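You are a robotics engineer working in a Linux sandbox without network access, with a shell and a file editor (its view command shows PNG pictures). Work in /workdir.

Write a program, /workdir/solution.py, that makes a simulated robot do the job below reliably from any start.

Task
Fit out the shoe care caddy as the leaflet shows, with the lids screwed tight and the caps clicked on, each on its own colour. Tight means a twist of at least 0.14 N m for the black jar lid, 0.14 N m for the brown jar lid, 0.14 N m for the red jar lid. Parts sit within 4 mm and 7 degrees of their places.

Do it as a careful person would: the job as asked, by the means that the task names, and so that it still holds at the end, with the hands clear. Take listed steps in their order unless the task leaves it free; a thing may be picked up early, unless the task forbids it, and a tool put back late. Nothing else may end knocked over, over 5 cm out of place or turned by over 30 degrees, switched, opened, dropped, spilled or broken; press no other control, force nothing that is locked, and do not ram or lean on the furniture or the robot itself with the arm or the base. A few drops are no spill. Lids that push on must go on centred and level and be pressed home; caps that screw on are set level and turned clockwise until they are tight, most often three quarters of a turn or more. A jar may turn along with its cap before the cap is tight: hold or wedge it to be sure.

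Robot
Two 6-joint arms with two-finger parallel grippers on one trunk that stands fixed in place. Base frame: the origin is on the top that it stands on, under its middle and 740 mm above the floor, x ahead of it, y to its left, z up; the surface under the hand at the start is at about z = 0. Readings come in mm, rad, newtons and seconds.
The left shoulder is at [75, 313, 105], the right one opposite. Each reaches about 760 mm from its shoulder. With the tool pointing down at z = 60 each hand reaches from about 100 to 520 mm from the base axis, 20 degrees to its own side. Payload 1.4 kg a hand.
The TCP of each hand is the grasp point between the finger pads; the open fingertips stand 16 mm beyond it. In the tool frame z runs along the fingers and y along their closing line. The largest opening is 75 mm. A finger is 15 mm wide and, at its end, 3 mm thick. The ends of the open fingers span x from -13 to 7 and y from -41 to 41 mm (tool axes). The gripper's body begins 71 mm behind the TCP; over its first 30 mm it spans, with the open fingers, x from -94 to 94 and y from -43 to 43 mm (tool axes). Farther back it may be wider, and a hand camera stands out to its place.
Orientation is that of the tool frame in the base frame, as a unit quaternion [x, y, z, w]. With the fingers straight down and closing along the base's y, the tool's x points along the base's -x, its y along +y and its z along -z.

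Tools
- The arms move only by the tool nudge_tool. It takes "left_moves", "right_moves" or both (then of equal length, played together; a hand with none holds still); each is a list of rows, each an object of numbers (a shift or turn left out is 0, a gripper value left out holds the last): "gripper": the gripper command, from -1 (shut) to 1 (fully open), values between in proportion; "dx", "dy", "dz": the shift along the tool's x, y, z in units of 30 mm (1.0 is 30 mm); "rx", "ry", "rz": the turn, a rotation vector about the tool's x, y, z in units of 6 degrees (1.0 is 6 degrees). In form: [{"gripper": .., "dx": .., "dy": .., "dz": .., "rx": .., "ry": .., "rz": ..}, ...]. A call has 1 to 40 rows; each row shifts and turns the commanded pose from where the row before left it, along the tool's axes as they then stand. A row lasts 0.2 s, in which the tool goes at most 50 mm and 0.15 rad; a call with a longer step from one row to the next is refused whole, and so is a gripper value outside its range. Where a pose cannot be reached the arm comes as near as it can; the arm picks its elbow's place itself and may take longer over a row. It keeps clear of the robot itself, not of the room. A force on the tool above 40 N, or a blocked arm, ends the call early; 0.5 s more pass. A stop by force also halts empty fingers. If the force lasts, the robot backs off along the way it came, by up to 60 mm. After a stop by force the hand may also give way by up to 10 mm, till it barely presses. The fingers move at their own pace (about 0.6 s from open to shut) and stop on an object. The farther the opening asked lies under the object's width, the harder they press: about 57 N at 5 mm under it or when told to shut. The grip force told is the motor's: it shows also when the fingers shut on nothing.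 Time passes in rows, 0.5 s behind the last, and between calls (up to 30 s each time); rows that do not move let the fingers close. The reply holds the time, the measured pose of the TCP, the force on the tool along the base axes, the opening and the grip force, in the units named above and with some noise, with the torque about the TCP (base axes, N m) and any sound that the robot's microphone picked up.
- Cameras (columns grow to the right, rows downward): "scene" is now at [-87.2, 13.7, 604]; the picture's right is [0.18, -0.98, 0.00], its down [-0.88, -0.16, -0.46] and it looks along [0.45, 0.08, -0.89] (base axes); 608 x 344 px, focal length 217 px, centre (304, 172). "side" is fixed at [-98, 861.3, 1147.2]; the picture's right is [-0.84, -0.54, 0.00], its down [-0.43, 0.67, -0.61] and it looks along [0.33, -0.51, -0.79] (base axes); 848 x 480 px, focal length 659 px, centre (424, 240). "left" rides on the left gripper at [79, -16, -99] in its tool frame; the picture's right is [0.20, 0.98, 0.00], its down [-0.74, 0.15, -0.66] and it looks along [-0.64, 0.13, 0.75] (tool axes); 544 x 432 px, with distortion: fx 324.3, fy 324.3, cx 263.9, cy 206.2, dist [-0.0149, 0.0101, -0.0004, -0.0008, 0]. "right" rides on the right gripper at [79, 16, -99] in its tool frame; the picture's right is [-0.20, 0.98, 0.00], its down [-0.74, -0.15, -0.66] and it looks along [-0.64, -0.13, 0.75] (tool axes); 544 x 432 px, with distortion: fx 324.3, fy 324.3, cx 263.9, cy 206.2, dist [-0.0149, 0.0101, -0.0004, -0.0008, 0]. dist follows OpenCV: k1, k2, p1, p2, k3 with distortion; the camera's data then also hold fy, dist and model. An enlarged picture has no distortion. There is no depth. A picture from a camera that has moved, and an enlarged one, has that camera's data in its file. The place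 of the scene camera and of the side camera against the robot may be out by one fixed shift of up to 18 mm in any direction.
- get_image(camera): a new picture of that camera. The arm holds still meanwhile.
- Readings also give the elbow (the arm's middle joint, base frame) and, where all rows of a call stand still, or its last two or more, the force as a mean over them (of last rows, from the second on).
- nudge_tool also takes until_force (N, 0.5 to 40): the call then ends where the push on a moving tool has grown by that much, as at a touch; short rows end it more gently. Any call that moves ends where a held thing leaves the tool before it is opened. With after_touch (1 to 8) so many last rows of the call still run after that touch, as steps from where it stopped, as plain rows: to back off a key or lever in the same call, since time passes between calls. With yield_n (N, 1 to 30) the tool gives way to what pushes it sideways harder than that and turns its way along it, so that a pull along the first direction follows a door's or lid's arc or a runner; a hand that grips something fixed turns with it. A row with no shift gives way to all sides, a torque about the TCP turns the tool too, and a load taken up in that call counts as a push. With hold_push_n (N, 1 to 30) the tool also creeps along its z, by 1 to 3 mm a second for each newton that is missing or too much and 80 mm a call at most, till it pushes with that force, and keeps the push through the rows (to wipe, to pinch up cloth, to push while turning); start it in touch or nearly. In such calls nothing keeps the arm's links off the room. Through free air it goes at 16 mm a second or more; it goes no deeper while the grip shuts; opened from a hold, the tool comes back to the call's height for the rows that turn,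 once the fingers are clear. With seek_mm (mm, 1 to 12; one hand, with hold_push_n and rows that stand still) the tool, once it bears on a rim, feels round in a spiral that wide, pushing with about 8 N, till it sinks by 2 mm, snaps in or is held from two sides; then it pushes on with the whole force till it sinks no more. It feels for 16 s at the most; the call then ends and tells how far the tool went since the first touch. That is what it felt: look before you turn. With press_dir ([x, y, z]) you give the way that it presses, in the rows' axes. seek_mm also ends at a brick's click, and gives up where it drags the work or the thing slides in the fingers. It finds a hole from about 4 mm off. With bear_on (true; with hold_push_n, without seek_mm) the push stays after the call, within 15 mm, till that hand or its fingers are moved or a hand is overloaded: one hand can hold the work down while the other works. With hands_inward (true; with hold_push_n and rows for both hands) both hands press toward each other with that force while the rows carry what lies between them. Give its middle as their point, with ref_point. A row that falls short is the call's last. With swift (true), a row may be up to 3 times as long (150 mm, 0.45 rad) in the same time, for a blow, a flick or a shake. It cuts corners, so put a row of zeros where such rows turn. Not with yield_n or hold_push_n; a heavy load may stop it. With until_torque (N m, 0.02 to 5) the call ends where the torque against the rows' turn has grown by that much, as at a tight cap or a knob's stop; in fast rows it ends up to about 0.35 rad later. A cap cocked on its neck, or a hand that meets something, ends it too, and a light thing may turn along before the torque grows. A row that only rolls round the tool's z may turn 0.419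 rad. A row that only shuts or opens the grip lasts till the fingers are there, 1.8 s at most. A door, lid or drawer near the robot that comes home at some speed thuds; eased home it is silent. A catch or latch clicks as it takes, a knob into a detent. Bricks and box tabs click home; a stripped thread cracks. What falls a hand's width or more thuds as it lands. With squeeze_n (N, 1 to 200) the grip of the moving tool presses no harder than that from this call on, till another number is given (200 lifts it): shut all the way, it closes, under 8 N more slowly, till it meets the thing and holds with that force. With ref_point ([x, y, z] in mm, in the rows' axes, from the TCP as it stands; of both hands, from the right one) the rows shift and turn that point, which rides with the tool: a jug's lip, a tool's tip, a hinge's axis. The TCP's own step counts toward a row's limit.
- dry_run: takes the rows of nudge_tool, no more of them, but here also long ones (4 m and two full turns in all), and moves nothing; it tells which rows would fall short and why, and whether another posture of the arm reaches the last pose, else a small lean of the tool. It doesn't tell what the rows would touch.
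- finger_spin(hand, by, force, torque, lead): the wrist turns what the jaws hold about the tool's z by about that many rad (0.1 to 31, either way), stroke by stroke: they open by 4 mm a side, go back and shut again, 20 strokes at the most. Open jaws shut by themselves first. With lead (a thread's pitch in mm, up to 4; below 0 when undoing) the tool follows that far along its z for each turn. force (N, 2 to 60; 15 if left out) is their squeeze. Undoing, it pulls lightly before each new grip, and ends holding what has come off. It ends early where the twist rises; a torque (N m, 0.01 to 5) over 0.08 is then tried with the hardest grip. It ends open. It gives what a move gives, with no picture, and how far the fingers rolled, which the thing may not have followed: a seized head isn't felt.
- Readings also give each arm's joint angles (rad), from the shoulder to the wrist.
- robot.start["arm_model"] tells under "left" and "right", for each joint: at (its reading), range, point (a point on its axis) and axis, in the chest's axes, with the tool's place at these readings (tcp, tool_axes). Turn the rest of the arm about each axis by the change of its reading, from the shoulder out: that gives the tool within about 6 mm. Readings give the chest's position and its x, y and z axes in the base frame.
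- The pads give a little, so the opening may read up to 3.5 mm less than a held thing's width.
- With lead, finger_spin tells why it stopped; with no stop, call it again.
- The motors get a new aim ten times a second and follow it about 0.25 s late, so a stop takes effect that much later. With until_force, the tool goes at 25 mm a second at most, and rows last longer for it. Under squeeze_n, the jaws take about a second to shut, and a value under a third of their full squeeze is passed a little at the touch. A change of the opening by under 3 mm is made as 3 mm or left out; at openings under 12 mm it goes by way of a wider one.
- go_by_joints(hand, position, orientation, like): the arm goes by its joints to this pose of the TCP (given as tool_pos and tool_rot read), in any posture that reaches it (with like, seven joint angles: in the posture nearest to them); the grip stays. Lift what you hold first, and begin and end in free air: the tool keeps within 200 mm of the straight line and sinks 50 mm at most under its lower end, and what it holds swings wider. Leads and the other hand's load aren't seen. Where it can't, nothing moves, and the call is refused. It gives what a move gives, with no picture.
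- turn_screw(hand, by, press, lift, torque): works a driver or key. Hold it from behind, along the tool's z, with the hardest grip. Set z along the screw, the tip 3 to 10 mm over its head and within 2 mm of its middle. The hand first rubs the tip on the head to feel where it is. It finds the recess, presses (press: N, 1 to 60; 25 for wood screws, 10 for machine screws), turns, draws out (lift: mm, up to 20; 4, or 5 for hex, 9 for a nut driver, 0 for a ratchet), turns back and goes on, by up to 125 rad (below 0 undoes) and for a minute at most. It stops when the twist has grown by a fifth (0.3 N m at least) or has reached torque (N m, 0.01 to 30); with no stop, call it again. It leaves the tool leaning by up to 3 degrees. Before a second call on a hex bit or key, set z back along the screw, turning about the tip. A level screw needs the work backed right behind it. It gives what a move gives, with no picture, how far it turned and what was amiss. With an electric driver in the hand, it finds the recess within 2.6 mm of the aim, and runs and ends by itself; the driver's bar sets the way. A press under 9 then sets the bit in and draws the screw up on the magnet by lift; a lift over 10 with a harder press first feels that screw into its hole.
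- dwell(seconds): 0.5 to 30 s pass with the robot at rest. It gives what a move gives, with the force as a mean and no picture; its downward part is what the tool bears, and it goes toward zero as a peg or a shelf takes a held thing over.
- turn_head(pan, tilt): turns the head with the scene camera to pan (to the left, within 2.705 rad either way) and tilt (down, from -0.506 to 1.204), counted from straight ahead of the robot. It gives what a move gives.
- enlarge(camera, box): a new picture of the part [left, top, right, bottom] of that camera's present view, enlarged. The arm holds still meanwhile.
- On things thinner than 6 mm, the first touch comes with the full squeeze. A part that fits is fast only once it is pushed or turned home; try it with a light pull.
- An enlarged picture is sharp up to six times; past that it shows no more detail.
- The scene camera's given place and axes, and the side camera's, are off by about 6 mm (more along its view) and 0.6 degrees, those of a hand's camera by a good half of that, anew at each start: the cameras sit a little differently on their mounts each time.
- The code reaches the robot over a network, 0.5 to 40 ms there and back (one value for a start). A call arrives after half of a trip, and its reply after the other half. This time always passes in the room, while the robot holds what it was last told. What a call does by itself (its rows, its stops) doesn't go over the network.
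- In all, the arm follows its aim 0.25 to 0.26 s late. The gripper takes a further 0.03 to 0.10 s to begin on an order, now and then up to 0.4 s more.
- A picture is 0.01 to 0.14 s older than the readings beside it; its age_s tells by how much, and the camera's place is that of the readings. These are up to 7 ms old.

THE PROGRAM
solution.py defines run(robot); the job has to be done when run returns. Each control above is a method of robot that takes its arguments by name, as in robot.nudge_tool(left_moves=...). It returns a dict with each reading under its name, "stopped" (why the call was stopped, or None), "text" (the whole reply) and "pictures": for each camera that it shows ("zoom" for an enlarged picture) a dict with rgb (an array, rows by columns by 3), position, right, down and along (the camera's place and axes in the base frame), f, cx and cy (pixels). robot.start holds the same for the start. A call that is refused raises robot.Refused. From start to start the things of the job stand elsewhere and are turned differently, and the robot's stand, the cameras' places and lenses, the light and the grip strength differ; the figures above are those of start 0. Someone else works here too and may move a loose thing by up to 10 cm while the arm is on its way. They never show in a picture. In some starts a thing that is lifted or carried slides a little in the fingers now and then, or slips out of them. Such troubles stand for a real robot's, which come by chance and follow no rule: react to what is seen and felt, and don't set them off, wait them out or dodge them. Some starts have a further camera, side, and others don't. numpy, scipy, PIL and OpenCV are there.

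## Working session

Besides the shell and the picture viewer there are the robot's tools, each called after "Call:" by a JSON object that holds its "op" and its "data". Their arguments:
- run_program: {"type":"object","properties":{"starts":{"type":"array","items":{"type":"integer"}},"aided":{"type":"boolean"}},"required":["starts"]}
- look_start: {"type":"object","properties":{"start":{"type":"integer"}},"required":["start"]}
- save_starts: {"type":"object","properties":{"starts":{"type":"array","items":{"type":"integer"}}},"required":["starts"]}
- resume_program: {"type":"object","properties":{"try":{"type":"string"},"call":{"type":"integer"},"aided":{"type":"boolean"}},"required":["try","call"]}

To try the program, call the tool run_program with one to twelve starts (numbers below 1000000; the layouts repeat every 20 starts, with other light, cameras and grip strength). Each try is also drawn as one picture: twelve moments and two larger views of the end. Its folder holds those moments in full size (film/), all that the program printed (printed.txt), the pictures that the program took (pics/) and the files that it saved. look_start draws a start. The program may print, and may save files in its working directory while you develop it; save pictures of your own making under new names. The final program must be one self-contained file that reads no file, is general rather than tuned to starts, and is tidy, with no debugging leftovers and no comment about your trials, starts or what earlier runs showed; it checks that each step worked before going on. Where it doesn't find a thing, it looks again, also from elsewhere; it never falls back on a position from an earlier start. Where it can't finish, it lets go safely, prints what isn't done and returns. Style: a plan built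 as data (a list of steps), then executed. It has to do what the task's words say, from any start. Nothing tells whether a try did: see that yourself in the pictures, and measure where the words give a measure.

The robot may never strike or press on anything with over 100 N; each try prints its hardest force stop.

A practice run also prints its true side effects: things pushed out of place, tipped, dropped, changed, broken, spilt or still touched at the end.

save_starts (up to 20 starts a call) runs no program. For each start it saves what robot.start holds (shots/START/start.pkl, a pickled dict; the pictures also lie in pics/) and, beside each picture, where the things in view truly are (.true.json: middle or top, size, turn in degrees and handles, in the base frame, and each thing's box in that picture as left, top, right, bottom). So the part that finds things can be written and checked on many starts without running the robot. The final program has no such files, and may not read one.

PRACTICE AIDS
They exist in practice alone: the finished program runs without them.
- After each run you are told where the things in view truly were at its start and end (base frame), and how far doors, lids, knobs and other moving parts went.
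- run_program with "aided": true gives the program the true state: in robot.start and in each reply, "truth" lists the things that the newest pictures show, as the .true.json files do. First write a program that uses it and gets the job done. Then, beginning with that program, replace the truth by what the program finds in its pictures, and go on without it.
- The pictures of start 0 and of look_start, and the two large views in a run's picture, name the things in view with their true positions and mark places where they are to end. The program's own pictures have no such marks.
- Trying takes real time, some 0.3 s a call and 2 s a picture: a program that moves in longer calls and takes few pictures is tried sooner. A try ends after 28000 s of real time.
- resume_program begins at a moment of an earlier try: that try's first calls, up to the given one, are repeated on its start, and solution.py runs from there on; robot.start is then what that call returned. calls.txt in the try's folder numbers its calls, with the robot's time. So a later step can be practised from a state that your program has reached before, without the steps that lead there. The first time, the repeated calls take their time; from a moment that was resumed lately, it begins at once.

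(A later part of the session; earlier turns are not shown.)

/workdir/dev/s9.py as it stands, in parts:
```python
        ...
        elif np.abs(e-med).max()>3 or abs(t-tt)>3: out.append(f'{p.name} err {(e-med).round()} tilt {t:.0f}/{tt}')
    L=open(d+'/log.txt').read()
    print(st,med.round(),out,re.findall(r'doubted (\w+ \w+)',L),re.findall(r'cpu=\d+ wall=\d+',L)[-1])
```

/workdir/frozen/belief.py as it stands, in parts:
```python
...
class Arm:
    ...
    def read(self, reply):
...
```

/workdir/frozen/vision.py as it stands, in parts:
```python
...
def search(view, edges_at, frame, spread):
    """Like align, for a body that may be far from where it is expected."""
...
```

```bash
cd /workdir/dev && cat models.py | sed -n 1,138p
```

```text
from vision import *
from functools import lru_cache

# ------------------------------------------------------------------ models
# Sizes in mm.  Each thing's frame is at the middle of its underside.

PAINT = {"red": ((198, 48, 55), (142, 26, 27)), "brown": ((166, 89, 42), (130, 64, 27)),
         "black": ((48, 45, 48), (30, 25, 25)), "white": ((228, 218, 212), (212, 202, 192)),
         "blue": ((47, 86, 149), (29, 64, 123))}
WALNUT, WALNUT_FLOOR = ((130, 82, 58), (78, 42, 26)), ((80, 46, 31), (80, 46, 31))
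BEECH, BRISTLE = ((232, 210, 158), (182, 141, 88)), ((231, 211, 159), (168, 134, 94))
BRASS, AMBER = ((220, 185, 80), (62, 28, 6)), ((225, 182, 85), (218, 150, 30))
FELT, SPONGE = ((122, 115, 117), (90, 85, 87)), ((98, 89, 81), (80, 73, 68))
HOLDER, CHOCK = ((205, 155, 95), (145, 98, 55)), ((140, 86, 44), (95, 55, 26))
TUB, PAPER = ((228, 218, 205), (205, 194, 182)), ((228, 218, 210), (228, 218, 210))
DARK = ((50, 46, 46), (50, 46, 46))
ANY = (np.nan,) * 3
BOTH = (-1, 1)
FLOOR, RIM, MAT_TOP = 8.0, 50.0, 8.0


def socket(x, y, z0, z1, colour):
    """The four walls of a slot for the shoe horn."""
    return ([(box(x - 15.9, x + 15.9, y + s * 4.3, y + s * 6.65, z0, z1), colour) for s in BOTH]
            + [(box(x + s * 13.5, x + s * 15.9, y - 4.3, y + 4.3, z0, z1), colour) for s in BOTH])


def caddy_shape():
    x, y = 142.3, 87.3
    blocks = [(box(-x, x, -y, y, 0, FLOOR), WALNUT_FLOOR), *socket(20, 49, FLOOR, 36.3, WALNUT)]
    for s in BOTH:
        blocks += [(box(-150, 150, s * y, s * 95, 0, RIM), WALNUT), (box(s * x, s * 150, -y, y, 0, RIM), WALNUT)]
        for t in BOTH:
            blocks.append((box(s * x, s * (x - 5), t * 3.5, t * 8, FLOOR, 48.7), WALNUT))
            blocks += [(box(u * 47.5 + t * 3.5, u * 47.5 + t * 7.8, s * y, s * (y - 5), FLOOR, 48.7), WALNUT)
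                       for u in BOTH]
    tubes = [(x, -45, 25.6, 29.8, FLOOR, 17.6, WALNUT) for x in (-95, 0, 95)]
    tubes += [(x, 49, 8.2, 12.2, FLOOR, 37.6, BRASS) for x in (-117, -22, 73)]
    tubes += [(x, 49, 15.5, 19.4, FLOOR, 25.6, WALNUT) for x in (-76, 114)]
    return Shape(blocks, tubes, step=3)


def rack_shape():
    blocks = [(box(-145, 145, -215, 24.5, 0, MAT_TOP), FELT), *socket(100, -177, MAT_TOP, 36.3, HOLDER)]
    blocks += [(box(s * 64.4, s * 80, y + t * 3.5, y + t * 8.1, MAT_TOP, 21.6), CHOCK)
               for s in BOTH for t in BOTH for y in (0, -55, -110)]
    return Shape(blocks, [(x, -177, 9.9, 12.2, MAT_TOP, 38.2, HOLDER) for x in (35, -35, -105)])


def mat_shape():
    return Shape([(box(-120.5, 120.5, -120, 120, 0, MAT_TOP), FELT)], step=5)


def tub_shape(a, b, height, cloth_height, cloth):
    levels = ((7, 0), (0, height))
    walls = [[(t * (a - c), s * (b - c - w), z) for t in BOTH for c, z in levels for w in (0, 6)] for s in BOTH]
    walls += [[(s * (a - c - w), t * (b - c - 6), z) for t in BOTH for c, z in levels for w in (0, 6)] for s in BOTH]
    heap = box(35 - a, a - 35, 20 - b, b - 20, 0, cloth_height)
    return Shape([(wall, TUB) for wall in walls], step=5,
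                 vague=[(heap, (cloth, cloth)), (box(7 - a, a - 7, 7 - b, b - 7, 0, 4), (TUB[1], TUB[1]))])


def leaflet_shape():
    foot, rest = ([(0.553 * z + d, y, z) for z in span for y in (-212, 212) for d in (0, 4)]
                  for span in ((0, 60), (60, 266)))
    return Shape([(foot, PAPER)], step=5, vague=[(rest, ANY)])


def divider_shape():
    blocks = [box(-86, -3.7, -3, 3, 0, 42), box(3.7, 86, -3, 3, 0, 42), box(-3.7, 3.7, -3, 3, 0, 21)]
    return Shape([(block, BEECH) for block in blocks], step=3, glossy=True)


def mirrored(outline):
    return [(s * x, z) for x, z in outline for s in BOTH]


def panel_shape():
    blocks = [box(-43.9, 43.9, -3, 3, 0, 42), plate(mirrored([(111, 42), (92.5, 70)]), 6),
              plate(mirrored([(75.2, 96), (62, 116)]), 6)]
    for s in BOTH:
        blocks += [box(s * 51.1, s * 141, -3, 3, 0, 42), box(s * 43.9, s * 51.1, -3, 3, 21.5, 42),
                   plate([(s * 42.5, 70), (s * 42.5, 96), (s * 75.2, 96), (s * 92.5, 70)], 6)]
        for z, t in ((70, 1), (96, -1)):
            blocks += [plate([(s * 42.5, z), (s * (42.5 - a), z + t * b), (s * 39.8, z + t * 2.7)], 6)
                       for a, b in ((8, 0), (0, 8))]
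    return Shape([(block, BEECH) for block in blocks], glossy=True)


def horn_shape():
    outlines = [(11, 0), (11, 40)], [(11, 40), (17.7, 92), (15, 105), (7, 112)]
    return Shape([(plate(mirrored(outline), 4), AMBER) for outline in outlines], step=2.5, glossy=True)


def turned(*sections, glossy=False):
    return Shape(tubes=[(0, 0, *section) for section in sections], step=2.5, glossy=glossy)


def dauber_shape(paint):
    return turned((0, 7.65, 0, 82.2, paint), (0, 12, 82.2, 94.2, paint), (0, 12.3, 94.2, 112, BRISTLE), glossy=True)


def jar_shape(paint):
    return turned((0, 22, 0, 0.8, ANY), (0, 25, 0.8, 8, paint), (0, 25, 8, 28, ANY), (0, 25, 28, 33.2, (paint[1], paint[1])),
                  (19.3, 22.2, 33.2, 46, PAINT["white"]), (0, 19.3, 33.2, 46, paint))


def lid_shape(paint):
    side = (paint[1], paint[1])
    return turned((22.8, 26, 0, 13, side), (0, 26, 13, 14.3, side), (0, 25.05, 14.3, 15, paint), glossy=True)


def bottle_shape(paint):
    paint = (paint[1], paint[1])
    return turned((0, 13.8, 0, 1.2, paint), (0, 15.1, 1.2, 37, paint), (0, 15.1, 37, 56, ANY), (0, 15.1, 56, 73.4, paint),
                  (0, 14, 73.4, 74.4, paint), (0, 11.7, 74.4, 85.5, paint), (0, 10.1, 85.5, 90.8, SPONGE),
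                  (0, 7.3, 90.8, 94, SPONGE), glossy=True)


def cap_shape(paint):
    return turned((12, 14.9, 0, 21, paint), (0, 14.9, 21, 23.3, paint), (0, 13.6, 23.3, 24.6, paint), glossy=True)


# A finger's sections from the tip back: z, x from, x to, inner face, outer face.
FINGER = np.array([(15.6, -5.5, 6.0, 0.0, 3.2), (-6.4, -27.7, 5.4, 1.2, 7.0), (-28.4, -46.8, 4.9, 2.5, 16.1),
                   (-48.4, -70.0, 4.3, 3.6, 25.0), (-62.4, -90.0, 3.9, 4.3, 25.0)])


@lru_cache(maxsize=None)
def gripper_shape(opening):
    blocks = [([(x, s * (opening / 2 + y), z) for z, *span in FINGER[k:k + 2] for x in span[:2] for y in span[2:]], DARK)
              for k in range(len(FINGER) - 1) for s in BOTH]
    body = [(box(-92, 4, -66, 66, -90, -57), DARK), (box(-76, -12, -32, 32, -200, -90), DARK)]
    body.append((box(-12, 85, -18, 18, -150, -112), DARK))
    return Shape(blocks, step=2.5, vague=body)


LINKS = [Shape(vague=[(box(-45, 45, -48, 48, -40, length + 40), ANY)]) for length in (UPPER, FORE, WRIST)]
```

```bash
cd /workdir/dev && cat > ins.py <<'E'
"""ins.py run parts : digest of insertions"""
import sys,re,glob
for d in sorted(glob.glob(f'/workdir/runs/{sys.argv[1]}*')):
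    L=open(d+'/log.txt').read().split('\n'); on=False; out=''
    for i,l in enumerate(L):
        l=re.sub(r' +',' ',l).replace('[ ','[').replace(' ]',']')
        if l.startswith('leg '):
            if out: print(out)
            on=bool(re.search(sys.argv[2],l)); out=d.split('/')[-1][4:]+' '+' '.join(l.split()[1:4]) if on else ''
        if on and l.startswith('rel'):
            v=re.findall(r'-?[\d.]+',l); out+=f' || sd {float(v[6]):.1f},{float(v[7]):.1f}'
        if on and l.startswith('lower'):
            v=[float(x) for x in re.findall(r'-?[\d.]+',l)]; F,M=[[float(x) for x in re.search(k+r'=\[([^\]]*)\]',L[i-1]).group(1).split()] for k in 'FM']
            out+=f' | {v[3]:.0f} x{v[1]:.1f} y{v[2]:.1f} F{F[2]:.0f} M{(M[0]**2+M[1]**2)**.5:.2f}'
        if on and 'seek_mm' in l: out+=' SEEK'
    if out: print(out)
E
python ins.py 038 "panel|divider" | cut -c1-260
```

```text
start1 first divider left || sd 0.3,0.2 | 35 x-0.1 y0.7 F0 M0.01 | 26 x0.0 y0.6 F1 M0.03 | 18 x-0.7 y0.7 F-1 M0.03 | 8 x-1.1 y0.7 F0 M0.03 | 0 x-0.9 y0.7 F8 M0.06 | 1 x-0.8 y0.5 F0 M0.03
start1 second divider left || sd 0.3,0.2 | 35 x0.4 y0.1 F-1 M0.03 | 25 x0.0 y-0.0 F1 M0.02 | 16 x-0.1 y0.2 F0 M0.01 | 6 x-0.7 y0.7 F0 M0.06 | -0 x-0.4 y0.6 F13 M0.16 | 0 x-0.2 y0.4 F4 M0.28
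start1 handle panel left || sd 0.6,0.2 | 36 x0.3 y1.1 F-0 M0.06 | 26 x0.8 y0.9 F0 M0.07 | 17 x0.7 y0.6 F-1 M0.07 | 8 x0.9 y1.6 F-0 M0.08 | 1 x1.5 y1.3 F8 M0.05 | 1 x1.3 y1.1 F3 M0.03
start13 first divider left || sd 0.3,0.2 | 35 x-0.3 y0.0 F0 M0.04 | 26 x-0.2 y0.2 F-0 M0.03 | 16 x-0.1 y0.5 F0 M0.02 | 6 x-0.2 y-0.1 F-1 M0.02 | -0 x-0.2 y0.3 F6 M0.31 | 0 x-0.8 y0.5 F3 M0.18
start13 second divider left || sd 0.4,0.2 | 35 x-0.5 y-0.0 F-1 M0.02 | 26 x-1.3 y0.5 F-0 M0.06 | 16 x-1.1 y0.2 F-1 M0.04 | 7 x-1.1 y0.3 F-0 M0.00 | -1 x-0.6 y0.3 F4 M0.33 | -1 x-0.7 y0.1 F-0 M0.04
start13 handle panel left || sd 0.8,0.2 | 38 x0.4 y-0.3 F3 M0.36 | 25 x2.6 y0.6 F1 M0.07 | 16 x2.6 y0.9 F-0 M0.07 | 6 x2.5 y0.3 F0 M0.06 | 1 x0.7 y1.9 F8 M0.44 | 1 x0.9 y2.4 F3 M0.22
start15 first divider left || sd 0.2,0.2 | 35 x-1.0 y0.3 F0 M0.04 | 26 x-0.5 y1.0 F-0 M0.01 | 17 x-0.4 y0.7 F0 M0.02 | 6 x-0.2 y1.2 F-0 M0.03 | 0 x-0.6 y1.8 F12 M0.24 | 1 x-0.8 y1.6 F5 M0.09
start15 second divider left || sd 0.2,0.2 | 35 x0.7 y0.3 F0 M0.04 | 25 x0.3 y-0.1 F-0 M0.04 | 16 x0.4 y0.1 F1 M0.06 | 7 x-0.1 y0.7 F0 M0.03 | 0 x0.7 y0.8 F15 M0.36 | 1 x0.2 y0.6 F6 M0.29
start15 handle panel left || sd 1.1,0.2 | 36 x0.9 y0.0 F-1 M0.02 | 26 x1.3 y0.4 F-0 M0.05 | 16 x1.4 y0.4 F-0 M0.00 | 6 x1.8 y-0.1 F-0 M0.01 | 0 x2.3 y0.7 F11 M0.36 | 1 x2.1 y0.9 F0 M0.16
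start16 first divider left || sd 0.7,0.2 | 35 x0.5 y-0.1 F0 M0.01 | 25 x-0.1 y-0.4 F0 M0.03 | 15 x-0.3 y-0.7 F1 M0.06 | 6 x-0.6 y-0.9 F-0 M0.02 | -1 x-0.8 y-1.1 F17 M0.13 | -0 x-0.9 y-1.1 F8 M0.24
start16 second divider left || sd 0.7,0.2 | 36 x-0.5 y-0.4 F0 M0.04 | 26 x-0.9 y0.2 F1 M0.03 | 16 x-1.0 y0.1 F1 M0.03 | 7 x-0.4 y0.4 F0 M0.02 | -0 x-0.8 y0.7 F10 M0.25 | 1 x-1.2 y0.3 F0 M0.05
start16 handle panel left || sd 0.3,0.3 | 35 x0.3 y0.3 F-1 M0.05 | 24 x0.1 y0.3 F-0 M0.04 | 15 x-0.5 y-0.1 F0 M0.01 | 6 x-0.2 y0.3 F-0 M0.01 | -1 x-1.8 y-0.1 F13 M0.25 | -0 x-2.4 y-0.0 F1 M0.17
start17 first divider left || sd 0.3,0.3 | 35 x0.4 y0.1 F0 M0.03 | 26 x0.7 y-0.1 F-0 M0.01 | 16 x0.0 y0.0 F-0 M0.02 | 7 x0.7 y0.3 F1 M0.03 | -1 x1.1 y-0.2 F6 M0.09 | -0 x1.3 y-0.1 F1 M0.06
start17 second divider left || sd 0.3,0.2 | 35 x-0.5 y0.2 F1 M0.03 | 25 x-0.4 y0.2 F-0 M0.03 | 16 x-0.3 y0.2 F1 M0.05 | 6 x-0.7 y0.2 F0 M0.02 | 0 x-0.8 y0.3 F14 M0.25 | 1 x-0.9 y0.2 F7 M0.11
start17 handle panel left || sd 0.7,0.2 | 35 x0.7 y-0.2 F0 M0.01 | 25 x0.9 y-0.3 F0 M0.02 | 16 x0.8 y-0.0 F-1 M0.02 | 7 x0.9 y0.2 F-0 M0.03 | 0 x0.4 y0.3 F10 M0.34 | 1 x0.2 y0.6 F-0 M0.03
start18 first divider left || sd 0.6,0.2 | 35 x-0.1 y0.7 F-1 M0.03 | 25 x0.6 y0.7 F1 M0.03 | 16 x0.0 y1.2 F0 M0.06 | 6 x1.0 y1.1 F-0 M0.03 | -1 x1.0 y1.0 F13 M0.01 | -0 x0.7 y0.9 F6 M0.06
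start18 second divider left || sd 0.8,0.2 | 35 x-0.4 y0.1 F1 M0.04 | 26 x-0.1 y0.2 F0 M0.02 | 16 x-0.3 y0.2 F-0 M0.03 | 7 x-0.2 y0.1 F0 M0.04 | 1 x0.2 y0.1 F16 M0.13 | 2 x0.6 y0.8 F7 M0.15
start18 handle panel left || sd 0.4,0.2 | 36 x-0.7 y-0.0 F-1 M0.05 | 26 x0.2 y-0.2 F-1 M0.04 | 16 x0.2 y-0.2 F0 M0.04 | 7 x0.1 y0.3 F0 M0.03 | -1 x-0.2 y0.1 F8 M0.28 | -0 x0.1 y-0.2 F-2 M0.03
start19 first divider left || sd 0.3,0.3 | 36 x0.8 y-0.5 F0 M0.01 | 26 x0.6 y-0.4 F0 M0.04 | 17 x0.2 y-0.2 F-0 M0.03 | 7 x-0.4 y0.1 F0 M0.01 | -0 x-0.4 y0.3 F8 M0.30 | 0 x-0.5 y0.2 F0 M0.05
start19 second divider left || sd 0.3,0.2 | 35 x-0.5 y-0.1 F-0 M0.06 | 26 x-0.7 y0.4 F1 M0.03 | 16 x-0.7 y0.1 F1 M0.01 | 6 x-0.9 y0.8 F1 M0.02 | 1 x-1.3 y0.5 F16 M0.17 | 1 x-1.4 y0.3 F6 M0.03
start19 handle panel left || sd 0.7,0.2 | 34 x0.5 y0.5 F-0 M0.08 | 26 x1.3 y1.2 F-1 M0.04 | 16 x1.0 y1.9 F-1 M0.01 | 7 x0.7 y1.6 F-0 M0.03 | 0 x0.1 y1.5 F13 M0.29 | 1 x-0.1 y1.9 F4 M0.12
start3 first divider left || sd 0.3,0.2 | 35 x-0.5 y-0.1 F0 M0.03 | 26 x-0.8 y0.9 F-1 M0.00 | 15 x-0.1 y0.7 F1 M0.02 | 6 x-0.7 y0.5 F0 M0.05 | -0 x-0.6 y0.5 F9 M0.25 | 0 x-0.2 y0.1 F1 M0.09
start3 second divider left || sd 0.3,0.2 | 35 x-0.7 y-0.1 F-0 M0.02 | 26 x-0.7 y0.3 F-0 M0.01 | 17 x-0.4 y0.5 F1 M0.01 | 7 x-0.2 y0.3 F1 M0.02 | -1 x-0.1 y0.7 F8 M0.21 | -0 x-0.2 y0.7 F-0 M0.03
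start3 handle panel left || sd 0.7,0.2 | 34 x1.4 y0.6 F0 M0.04 | 26 x1.1 y0.4 F-0 M0.08 | 16 x1.5 y0.9 F-0 M0.01 | 7 x1.0 y0.3 F-1 M0.02 | -0 x-0.1 y0.6 F9 M0.33 | 0 x-0.6 y0.5 F-1 M0.04
start4 first divider left || sd 0.3,0.3 | 36 x-0.0 y-0.5 F0 M0.02 | 25 x-0.1 y-0.2 F0 M0.03 | 16 x-0.3 y-0.2 F-1 M0.03 | 7 x0.3 y-0.8 F0 M0.04 | -0 x0.1 y-1.1 F11 M0.44 | 1 x0.1 y-0.5 F-2 M0.04
start4 second divider left || sd 0.3,0.2 | 36 x-0.9 y0.1 F0 M0.02 | 26 x-0.1 y0.4 F1 M0.02 | 16 x0.2 y0.3 F-0 M0.01 | 7 x0.4 y0.2 F0 M0.02 | 0 x0.5 y0.6 F16 M0.20 | 1 x-0.2 y0.9 F5 M0.16
start4 handle panel left || sd 0.9,0.2 | 35 x1.6 y-0.0 F-0 M0.02 | 25 x1.1 y-0.7 F-0 M0.04 | 16 x1.9 y-0.1 F-0 M0.05 | 7 x1.9 y0.1 F0 M0.03 | -0 x0.5 y0.2 F13 M0.37 | 0 x0.4 y0.1 F1 M0.21
start9 first divider left || sd 0.2,0.3 | 36 x0.3 y0.4 F0 M0.01 | 26 x-0.5 y1.1 F0 M0.01 | 16 x0.4 y0.9 F-0 M0.00 | 8 x0.3 y0.8 F0 M0.03 | -0 x0.3 y1.0 F6 M0.16 | 0 x0.7 y0.3 F0 M0.03
start9 second divider left || sd 0.3,0.3 | 35 x-0.6 y0.3 F0 M0.04 | 25 x-0.6 y0.4 F-1 M0.03 | 17 x-1.1 y1.2 F1 M0.03 | 7 x-0.7 y0.1 F1 M0.01 | -0 x-1.1 y0.8 F11 M0.28 | 0 x-0.9 y0.0 F2 M0.13
start9 handle panel left || sd 1.1,0.2 | 38 x-4.9 y0.1 F3 M0.34 | 28 x-4.5 y0.3 F4 M0.40 | 25 x-4.7 y0.8 F20 M0.24 || sd 1.4,0.2 | 37 x-3.1 y0.9 F5 M0.38 | 28 x-0.1 y0.8 F4 M0.45 | 25 x-0.3 y0.9 F24 M0.21 SEEK || sd 1.3,0.2 | 37 x-2.2 y1.6 F3 M0.42 | 28 x2.1 y
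```

```bash
cd /workdir/dev && W=190 ./lg 038_start15 "leg black dauber" | grep -v "^view\|fit v.* \(mat\|black jar\|brown\|red\|white\|blue\)" | head -100
```

```text
leg black dauber left to caddy cost 2.3 hold [-4.62 0. 102.83] [0.34 0. -0.94]
#652 t=1270.1 r n=31 tool=[54.74 -712.98 239.4] F=[-0.3 -2.5 2.] M=[0. -0.03 -0.01] w=36.7 ff=0.1 
#653 t=1274.0 l n=16 g=37.0 tool=[224.31 371.16 152.08] F=[0.8 0.8 0.9] M=[-0.01 0. -0.02] w=37.0 ff=0.0 
 fit v179 rack: share 0.78 n 364 blur 2.0 d [0.9 -3.07 -0.13] [-0.14 0.02 -0.2] chi 2.2
 fit v179 black dauber: share 0.57 n 111 blur 1.7 d [-0.93 -0.14 0.26] [-0.99 0.09 -0.04] chi 2.5
 fit v179 black dauber: share 0.65 n 112 blur 4.6 d [-1.36 -0.63 -0.29] [-1.89 0.04 -0.03] chi 1.8
#655 t=1276.6 l n=8 tool=[235.52 382.21 111.04] F=[-0.1 0.4 0.4] M=[-0.04 0.02 0.01] w=37.0 ff=0.0 
 fit v180 rack: share 0.75 n 340 blur 1.2 d [0.09 -1.49 -0.27] [-0.05 -0.02 0.19] chi 2.4
 fit v180 black dauber: share 0.52 n 115 blur 0.9 d [-0.55 -0.24 0.22] [-0.19 -0.07 -0.06] chi 1.9
 fit v180 black dauber: share 0.54 n 117 blur 5.0 d [-1.02 -0.14 -0.11] [-0.44 -0.03 -0.02] chi 1.0
#657 t=1278.1 l n=1 {'squeeze_n': 200.0} g=0.0 tool=[237.1 382.3 110.93] F=[-0.8 -0.3 -0.1] M=[-0.02 -0.03 -0.03] w=23.8 ff=53.2 
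#658 t=1280.3 l n=8 tool=[236.6 381.74 144.62] F=[0.5 0.1 -0.7] M=[0.03 -0.01 -0.04] w=23.8 ff=53.3 
 fit v181 black dauber: share 0.50 n 136 blur 2.0 d [-1.19 4.23 0.16] [1.88 0.38 0.04] chi 2.4
 fit v181 black dauber: share 0.67 n 137 blur 6.0 d [-26.71 21.07 7.29] [11.97 15.11 -0.07] chi 4.2
#660 t=1284.5 l n=15 tool=[344.77 42.43 189.54] F=[0.1 1.4 -1.3] M=[0.02 -0.07 0.02] w=23.8 ff=53.1 
 fit v182 caddy: share 0.82 n 342 blur 2.2 d [-0.78 2.54 -0.08] [0.41 -0.18 -0.4] chi 2.8
 fit v182 black dauber: share 0.54 n 140 blur 1.2 d [1.35 1.22 0.53] [0.84 -0.59 0.] chi 3.6
 fit v182 black dauber: share 0.76 n 135 blur 5.4 d [19.55 -15.49 2.22] [-8.02 -10.48 -0.52] chi 2.7
#662 t=1288.0 l n=10 tool=[349.46 30.72 149.69] F=[2.2 -1.6 1.1] M=[0.05 0.03 -0.03] w=23.8 ff=52.8 
 fit v183 caddy: share 0.84 n 282 blur 1.2 d [-0.75 -0.81 1.01] [-0.05 0.05 0.05] chi 2.1
 fit v183 black dauber: share 0.75 n 110 blur 0.6 d [0.43 -0.37 0.07] [-0.24 -0.23 -0.06] chi 0.6
 fit v184 caddy: share 0.76 n 842 blur 0.4 d [-0.11 -0.04 0.03] [0.08 0. 0.03] chi 1.2
 fit v184 black dauber: share 0.41 n 22 blur 0.5 d [0.17 0.04 -0.05] [-0.05 -0.03 0.01] chi 0.5
 fit v184 black dauber: share 0.41 n 22 blur 2.0 d [-0.16 1.11 0.03] [0.68 0.1 0.01] chi 0.3
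rel [7.91 -3.71 37.47 -0.57 -1.34 -0.31] sd [1.39 1.08 0.6]
#665 t=1290.8 l n=3 tool=[353.21 31.46 143.55] F=[1. -2.3 0.8] M=[-0.02 0.02 0.] w=23.8 ff=53.1 
#666 t=1292.6 l n=6 tool=[352.77 32.55 138.59] F=[0.2 -0.2 10.4] M=[0.07 0.11 0.] w=23.8 ff=52.6 
lower 22.6 [2.04 -1.46 27.37 0.07 -0.58 -0.12]
#667 t=1294.3 l n=6 tool=[351.56 33.11 136.8] F=[-1.2 1.3 20.7] M=[0.25 0.23 -0.03] w=23.8 ff=53.6 
lower 14.1 [2.46 -1.82 25.6 0.55 -0.56 -0.28]
#668 t=1311.0 l n=2 {'hold_push_n': 8, 'seek_mm': 6, 'press_dir': [0.2499350291367143, 0.02073485807751995, 0.9680405708806501]} tool=[347.22 26.86 138.76] F=[1.7 0.9 10.3] M=[0.15 -0.05 -0.
#669 t=1312.8 l n=6 tool=[348.23 28.35 144.18] F=[-1. 1.9 -0.8] M=[-0.04 -0.05 -0.01] w=23.8 ff=52.5 
 fit v185 caddy: share 0.83 n 302 blur 1.6 d [-0.57 -0.87 -0.05] [-0.06 -0.14 0.05] chi 1.5
 fit v185 black dauber: share 0.68 n 117 blur 0.4 d [-0.23 0.12 0.06] [0.06 0.15 -0.01] chi 0.4
 fit v185 black dauber: share 0.76 n 117 blur 4.6 d [5.59 -4.74 -0.13] [-3.36 -3.91 -0.03] chi 1.0
 fit v186 caddy: share 0.76 n 866 blur 0.2 d [-0.07 0.05 -0.01] [0.09 -0.01 -0.] chi 1.2
 fit v186 black dauber: share 0.35 n 20 blur 0.4 d [0.15 0.04 -0.06] [-0.07 -0.02 0.02] chi 0.6
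 fit v186 black dauber: share 0.35 n 20 blur 1.9 d [-0.17 1.54 0.02] [0.87 0.07 0.] chi 0.4
rel [10.76 -3.26 33.19 -0.82 -1.4 0.1] sd [1.21 0.95 0.57]
#672 t=1315.8 l n=3 tool=[349.42 30.87 140.25] F=[-1.1 2.5 -1.] M=[-0.02 0. -0.02] w=23.8 ff=53.0 
#673 t=1317.5 l n=6 tool=[349.29 30.41 131.13] F=[0.1 -1.3 0.5] M=[-0.05 0.02 -0.01] w=23.8 ff=53.2 
lower 22.0 [7.95 -4.06 19.86 -0.84 -1.63 -0.03]
#674 t=1319.2 l n=6 tool=[348.91 29.87 126.4] F=[0.8 -0.6 8.3] M=[0.1 0.14 0.05] w=23.8 ff=53.0 
lower 13.7 [9.04 -3.5 15.14 -0.61 -1.86 -0.18]
#675 t=1321.0 l n=6 tool=[347.47 30.86 124.43] F=[-0.5 0.8 20.2] M=[0.25 0.3 -0.02] w=23.8 ff=53.3 
lower 5.3 [9.3 -4.05 13.19 0.03 -1.84 -0.35]
#676 t=1337.8 l n=2 {'hold_push_n': 8, 'seek_mm': 6, 'press_dir': [0.2268577319266885, 0.030907400244204502, 0.9734373642280346]} tool=[347.88 25.15 125.94] F=[1. 1.3 10.] M=[0.24 0.16 -0.05
#677 t=1340.1 l n=9 tool=[356.52 26.48 144.53] F=[-0.2 0.1 0.] M=[-0.02 0.02 0.] w=23.8 ff=53.4 
 fit v187 caddy: share 0.84 n 263 blur 1.6 d [-0.99 -0.31 0.03] [0.02 0.14 0.1] chi 1.4
 fit v187 black dauber: share 0.72 n 126 blur 0.4 d [0.25 -0.25 0.05] [-0.12 -0.11 -0.02] chi 0.3
 fit v188 caddy: share 0.76 n 820 blur 0.2 d [-0.09 0.04 0.01] [0.07 0.01 -0.] chi 1.1
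 fit v188 black dauber: share 0.47 n 34 blur 0.4 d [0.12 0.09 -0.08] [-0.06 0.01 0.03] chi 0.7
 fit v188 black dauber: share 0.47 n 34 blur 2.8 d [-3.2 3.25 -0.] [1.54 1.64 0.02] chi 0.6
rel [4.73 5.98 33.08 0.48 -0.58 0.36] sd [0.95 0.76 0.55]
#680 t=1342.6 l n=2 tool=[355.2 29.69 140.28] F=[1.3 -1.7 0.] M=[0.07 -0.01 0.] w=23.8 ff=52.6 
#681 t=1344.3 l n=6 tool=[354.67 30.99 137.81] F=[-1.6 0.9 12.3] M=[0.11 0.16 -0.02] w=23.8 ff=52.9 
lower 22.1 [1.82 2.36 26.7 0.85 -0.51 -0.12]
#682 t=1345.9 l n=5 tool=[353.53 32.21 135.37] F=[-2.4 1.8 23.3] M=[0.27 0.26 0.02] w=23.8 ff=53.0 
lower 13.8 [1.59 1.42 24.29 1.24 -0.42 -0.15]
#683 t=1362.6 l n=2 {'hold_push_n': 8, 'seek_mm': 6, 'press_dir': [0.26015360594394654, 0.028561153254605877, 0.9651447362127238]} tool=[347.35 27.63 138.27] F=[0.7 -1.1 9.7] M=[0.12 -0.07 0
#684 t=1364.8 l n=8 tool=[347.69 34.01 143.17] F=[-0.8 1.8 -1.3] M=[0.02 -0.09 -0.01] w=23.8 ff=53.1 
 fit v189 caddy: share 0.83 n 306 blur 1.8 d [-0.11 0.26 -0.18] [0.07 -0.21 -0.11] chi 1.3
 fit v189 black dauber: share 0.71 n 99 blur 0.3 d [0.08 -0.01 -0.] [-0.02 -0.06 -0.] chi 0.3
 fit v190 caddy: share 0.75 n 878 blur 0.1 d [-0.06 0.05 0.03] [0.07 -0.01 -0.01] chi 1.2
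 fit v190 black dauber: share 0.50 n 16 blur 0.4 d [0.06 0.06 -0.05] [-0.05 0.02 0.02] chi 0.5
 fit v190 black dauber: share 0.50 n 18 blur 1.7 d [-0.4 2.75 0.05] [1.54 0.17 0.] chi 0.7
rel [5.58 -10.25 32.45 -1.91 -1.07 0.03] sd [0.88 0.71 0.5]
#687 t=1367.1 l n=2 tool=[348.56 33.93 141.34] F=[0.8 0.5 0.5] M=[0.01 -0.05 0.01] w=23.8 ff=52.8 
#688 t=1368.8 l n=6 tool=[348.5 35.14 133.79] F=[1.7 -0.3 3.3] M=[0.07 0.01 0.] w=23.8 ff=53.5 
lower 22.6 [4.07 -9.28 22.51 -1.56 -0.99 -0.34]
#689 t=1370.6 l n=6 tool=[347.77 36.62 126.61] F=[0.4 0.8 8.3] M=[0.11 0.07 -0.02] w=23.8 ff=52.6 
lower 14.1 [3.08 -11.25 15.33 -1.81 -0.75 -0.43]
#690 t=1372.3 l n=6 tool=[346.61 37.61 124.37] F=[0.3 2.5 21.6] M=[0.2 0.21 -0.03] w=23.8 ff=52.9 
lower 5.5 [3.31 -11.43 13.09 -1.08 -0.82 -0.5]
#691 t=1389.1 l n=2 {'hold_push_n': 8, 'seek_mm': 6, 'press_dir': [0.2277296933846546, 0.004718990830740611, 0.9737129545592329]} tool=[345.35 31.93 126.89] F=[1.9 0.4 10.1] M=[0.19 0.04 -0.
#692 t=1391.4 l n=9 tool=[352.39 24.56 143.8] F=[-0.2 0.4 -1.5] M=[0.01 -0.01 -0.01] w=23.8 ff=53.2 
TROUBLE black dauber the black dauber doesn't go in
=== checkpoint 692 trouble
#693 t=1392.2 l n=1 tool=[351.74 20.69 141.36] F=[-0.5 -0.1 -1.] M=[-0.02 0.01 0.] w=23.8 ff=52.7 
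#694 t=1395.3 l n=13 tool=[346.27 23.1 195.06] F=[1.4 -1.6 0.9] M=[0. 0.01 0.] w=23.8 ff=53.1 
#695 t=1402.1 l n=30 tool=[0.59 669.79 221.11] F=[0.4 1.9 2.4] M=[0. -0.03 0.05] w=23.8 ff=53.0 
#696 t=1402.9 r n=1 tool=[53.92 -712.81 240.87] F=[0.5 3. -2.7] M=[-0.01 0. 0.01] w=36.7 ff=0.1 
 fit v192 caddy: share 0.81 n 1675 blur 0.1 d [-0.03 0.1 -0.03] [0.02 0.03 -0.01] chi 1.6
 fit v193 rack: share 0.86 n 814 blur 0.2 d [0.17 0.72 -0.08] [0.03 -0.03 -0.08] chi 2.7
#701 t=1411.4 l n=31 tool=[356.44 34.12 189.04] F=[-1.4 2.2 -1.8] M=[-0.06 0.02 0.02] w=23.8 ff=52.3 
 fit v195 caddy: share 0.80 n 260 blur 2.1 d [-0.88 1.05 0.41] [0.06 0.09 -0.15] chi 1.3
 fit v195 black dauber: share 0.75 n 143 blur 1.1 d [1.49 -0.68 0.08] [-0.35 -0.83 -0.01] chi 1.3
#703 t=1413.6 l n=6 tool=[354.52 32.56 150.64] F=[1.2 -0.8 1.1] M=[0. 0.06 0.] w=23.8 ff=53.1 
 fit v196 caddy: share 0.83 n 259 blur 1.4 d [-0.53 -0.31 0.19] [-0.02 0.07 -0.04] chi 0.8
 fit v196 black dauber: share 0.85 n 115 blur 0.4 d [0.34 -0.28 -0.01] [-0.21 -0.25 -0.01] chi 0.5
 fit v197 caddy: share 0.76 n 809 blur 0.1 d [-0.05 0.11 0.03] [0.06 -0. -0.03] chi 1.9
 fit v197 black dauber: share 0.21 n 46 blur 0.5 d [0. -0.06 0.09] [0.06 -0.05 -0.03] chi 0.5
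 fit v197 black dauber: share 0.41 n 53 blur 2.7 d [4.04 -1.72 2.13] [-0.12 -2.04 0.] chi 1.7
rel [1.02 -1.49 39.21 -0.66 -0.3 -0.16] sd [1.02 0.83 0.48]
#706 t=1416.6 l n=3 tool=[355.35 32.03 143.69] F=[1.6 -1.1 0.] M=[0.03 0.01 0.] w=23.8 ff=53.3 
#707 t=1418.6 l n=7 tool=[353.79 32.62 138.19] F=[0.4 -0.5 10.7] M=[0.1 0.15 0.] w=23.8 ff=53.4 
lower 22.6 [0.22 -0.24 27.13 0.23 0.19 0.]
#708 t=1420.3 l n=6 tool=[353.33 34.25 136.05] F=[-1. 1.1 20.6] M=[0.32 0.27 0.03] w=23.8 ff=53.5 
lower 14.1 [-0.56 -0.31 25.05 1.05 0.23 0.04]
#709 t=1437.0 l n=2 {'hold_push_n': 8, 'seek_mm': 6, 'press_dir': [0.27603578589441924, 0.014386742757680331, 0.9610396800020667]} tool=[348.82 28.56 138.11] F=[1.9 0.3 8.8] M=[0.14 -0.06 0.
```

```bash
cd /workdir/dev && python vv.py 038_start15 "[179,180,181,182,183,184]" 3 1.1
```

```text
(no output)
```

View /workdir/pics/m.png

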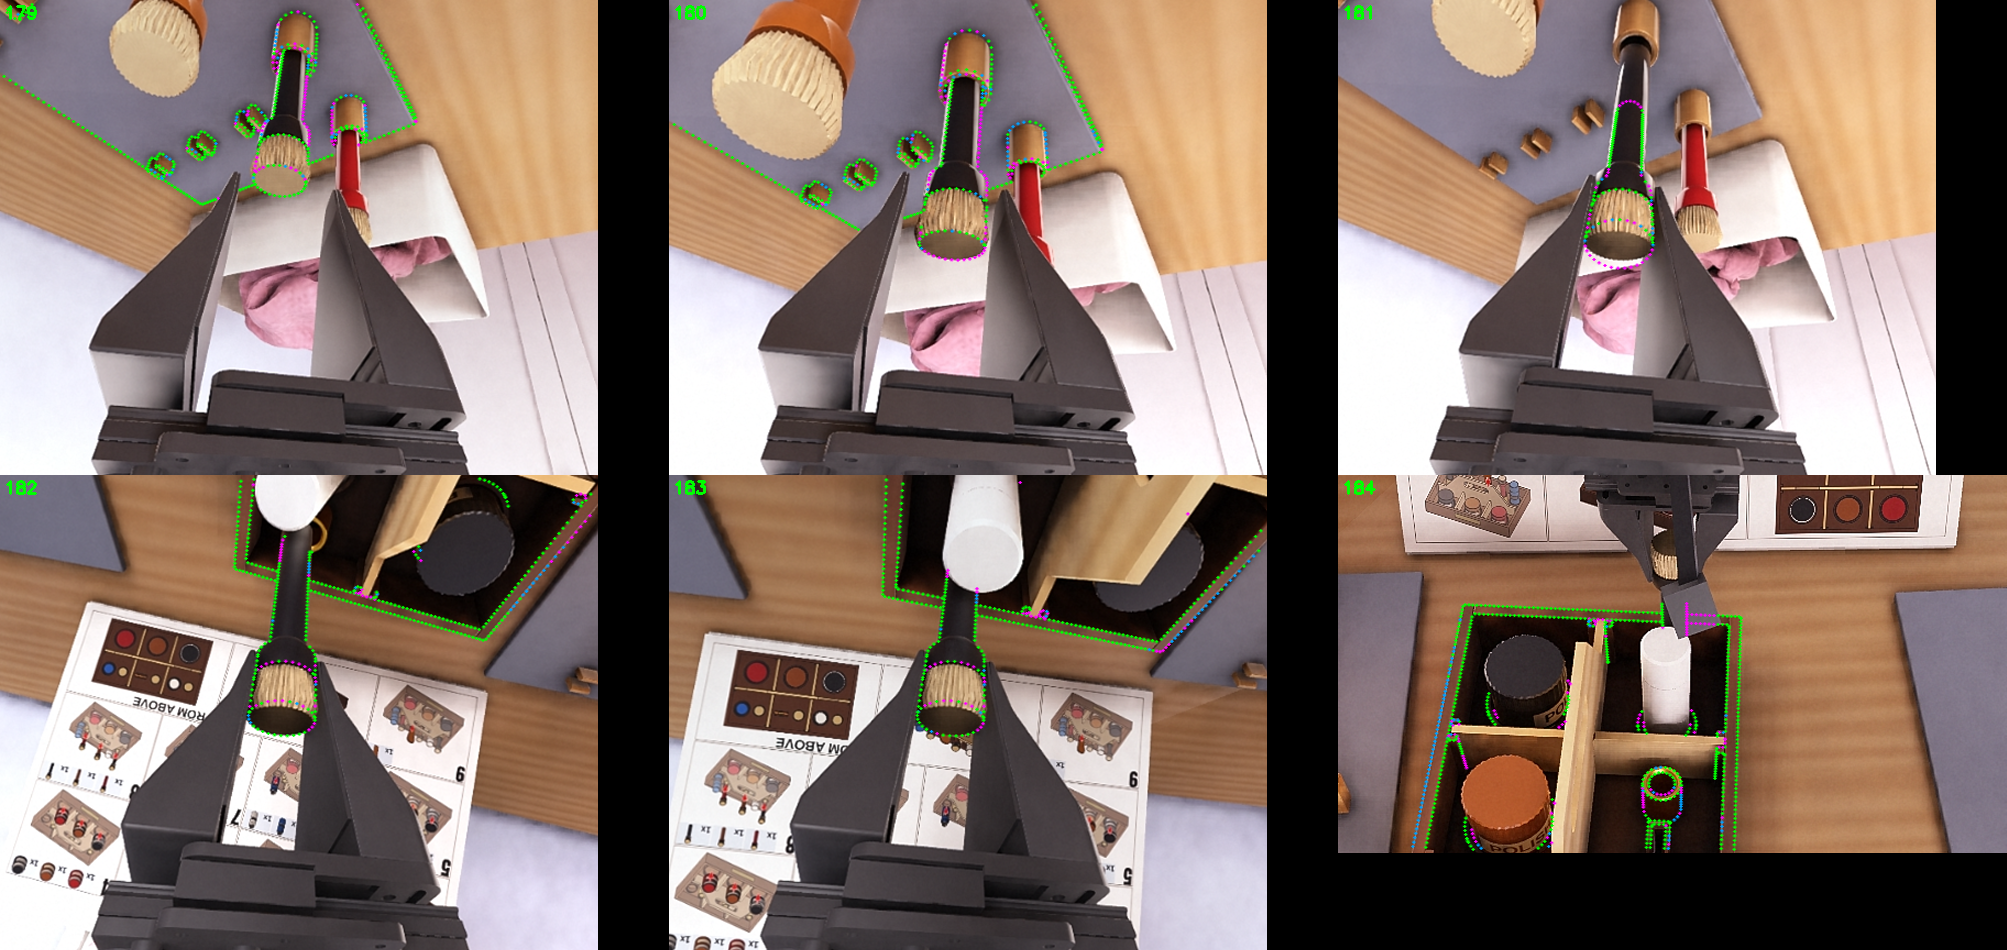

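```bash
cd /workdir/dev && python ins.py 038 "dauber|horn" | sed -E 's/ M[0-9.]+//g' | cut -c1-200; python ins.py 038 "jar|lid|bottle|cap" | grep SEEK | sed -E 's/ M[0-9.]+//g' | cut -c1-330
```

```text
start13 black dauber left || sd 0.8,0.3 | 27 x0.8 y-0.1 F16 | 22 x-1.2 y1.8 F29 SEEK | 2 x0.6 y1.2 F0 | -1 x0.8 y1.4 F6 | -0 x1.1 y1.7 F-2
start13 brown dauber left || sd 0.3,0.3 | 23 x0.1 y0.8 F-0 | 14 x-0.2 y0.7 F-1 | 6 x0.2 y0.5 F-0 | -1 x-0.4 y0.2 F7 | -0 x-0.1 y0.4 F1
start13 red dauber left || sd 0.6,0.3 | 23 x-1.1 y0.3 F0 | 14 x-0.7 y0.2 F0 | 6 x-0.7 y-0.1 F1 | -2 x-1.0 y-0.3 F3 | -0 x-1.3 y-0.1 F-2
start13 shoe horn left || sd 1.1,0.3 | 22 x-0.7 y-0.2 F0 | 14 x-0.3 y-0.1 F1 | 5 x-0.9 y-0.3 F0 | 0 x-0.7 y-0.2 F10 | 1 x-0.3 y0.1 F-0
start15 black dauber left || sd 1.4,1.1 | 27 x2.0 y-1.5 F10 | 26 x2.5 y-1.8 F21 SEEK || sd 1.2,0.9 | 20 x8.0 y-4.1 F0 | 15 x9.0 y-3.5 F8 | 13 x9.3 y-4.0 F20 SEEK || sd 0.9,0.8 | 27 x1.8 y2.4 F12 | 24 
start15 black dauber right
start15 black dauber right
start19 black dauber left || sd 2.4,1.6 | 21 x-0.8 y0.2 F1 | 14 x-0.8 y0.4 F0 | 5 x-0.8 y0.0 F-0 | 0 x-0.6 y1.0 F7 | 1 x-0.7 y0.8 F-2
start19 brown dauber left || sd 0.2,0.2 | 23 x-0.4 y1.0 F-0 | 15 x-0.5 y0.8 F-0 | 6 x-0.7 y0.8 F1 | 0 x-0.7 y0.7 F8 | 1 x-0.7 y0.6 F-0
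start19 red dauber left || sd 0.5,0.2 | 23 x0.1 y0.7 F0 | 15 x-0.6 y0.3 F1 | 6 x-1.4 y0.4 F1 | -0 x-0.4 y0.6 F4 | 1 x-0.6 y0.5 F-1
start19 shoe horn left || sd 0.6,0.2 | 22 x0.1 y0.8 F0 | 14 x0.0 y0.6 F1 | 6 x-0.2 y0.7 F-0 | 1 x0.1 y1.5 F6 | 1 x-0.3 y1.3 F-1
start3 black dauber left || sd 0.7,0.4 | 22 x-0.8 y1.0 F1 | 13 x-0.8 y1.1 F0 | 6 x-1.2 y1.1 F0 | -1 x-1.5 y0.8 F4 | -1 x-1.3 y0.9 F-1
start3 brown dauber left || sd 0.3,0.2 | 22 x-0.1 y0.1 F1 | 14 x-0.3 y0.4 F-1 | 4 x0.3 y0.7 F0 | -1 x-0.2 y0.2 F10 | -0 x-0.5 y0.2 F4
start3 red dauber left || sd 0.4,0.2 | 22 x-0.7 y-0.3 F0 | 14 x0.2 y0.5 F1 | 6 x-0.5 y-0.0 F1 | -1 x-0.1 y0.0 F13 | 0 x-0.1 y0.5 F-0
start3 shoe horn left || sd 0.5,0.2 | 21 x-0.0 y0.8 F1 | 14 x0.1 y0.7 F0 | 6 x0.4 y1.1 F1 | 1 x1.0 y1.8 F9 | 1 x0.6 y2.0 F-1
start1 white cap right || sd 0.2,0.3 | 20 x-0.7 y-1.4 F4 SEEK || sd 0.2,0.3 | 20 x-0.7 y-0.4 F10 SEEK || sd 0.3,0.3 | 20 x-0.6 y-0.5 F12 SEEK || sd 0.4,0.4 | 20 x-0.2 y0.9 F13 SEEK || sd 0.4,0.5 | 20 x-0.8 y-0.1 F5 SEEK || sd 0.7,0.6 | 20 x-0.7 y-1.2 F10 SEEK || sd 0.6,0.6 | 19 x-0.5 y0.1 F11 SEEK || sd 0.3,0.4 | 19 x-0.9 y-0.3 
start13 white cap right || sd 0.5,0.2 | 12 x-0.6 y-0.6 F0 | 10 x-0.8 y0.1 F9 SEEK | -0 x-0.2 y0.8 F11 | -0 x-0.2 y0.6 F7 | 1 x0.2 y0.3 F2
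start13 blue cap right || sd 0.8,0.4 | 11 x-0.3 y0.2 F0 | 10 x1.7 y1.6 F6 SEEK | -2 x1.0 y0.4 F9 | -1 x1.0 y0.3 F2 | -1 x-0.5 y-0.0 F-1
start15 black lid left || sd 0.4,0.6 | 6 x-0.0 y-3.2 F10 SEEK || sd 0.3,0.7 | 0 x0.5 y1.2 F8 | -1 x0.1 y1.0 F9 | 0 x0.0 y0.8 F2
start15 white cap right || sd 0.5,0.2 | 11 x0.1 y1.3 F-0 | 9 x0.2 y0.7 F8 SEEK | -1 x1.1 y0.8 F13 | 0 x1.1 y1.0 F4 | 1 x0.7 y0.4 F0
start16 black jar left || sd 0.8,0.4 | 3 x-0.2 y-0.4 F-0 | 3 x-0.3 y-0.4 F-1 SEEK || sd 1.0,0.3 | 4 x0.4 y-0.6 F0 | -1 x0.3 y-0.4 F8 | -0 x0.8 y-0.1 F-0
start19 white cap right || sd 0.2,0.3 | 11 x-0.2 y-2.2 F0 | 9 x0.9 y1.5 F7 SEEK | -0 x0.9 y3.1 F5 | 0 x0.4 y3.5 F2 | 1 x0.1 y1.4 F0
start3 blue cap right || sd 0.7,0.3 | 12 x-0.2 y0.7 F0 | 9 x-1.0 y1.1 F7 SEEK | -1 x0.6 y0.4 F12 | -0 x0.6 y0.8 F7 | 0 x0.7 y0.4 F4
```

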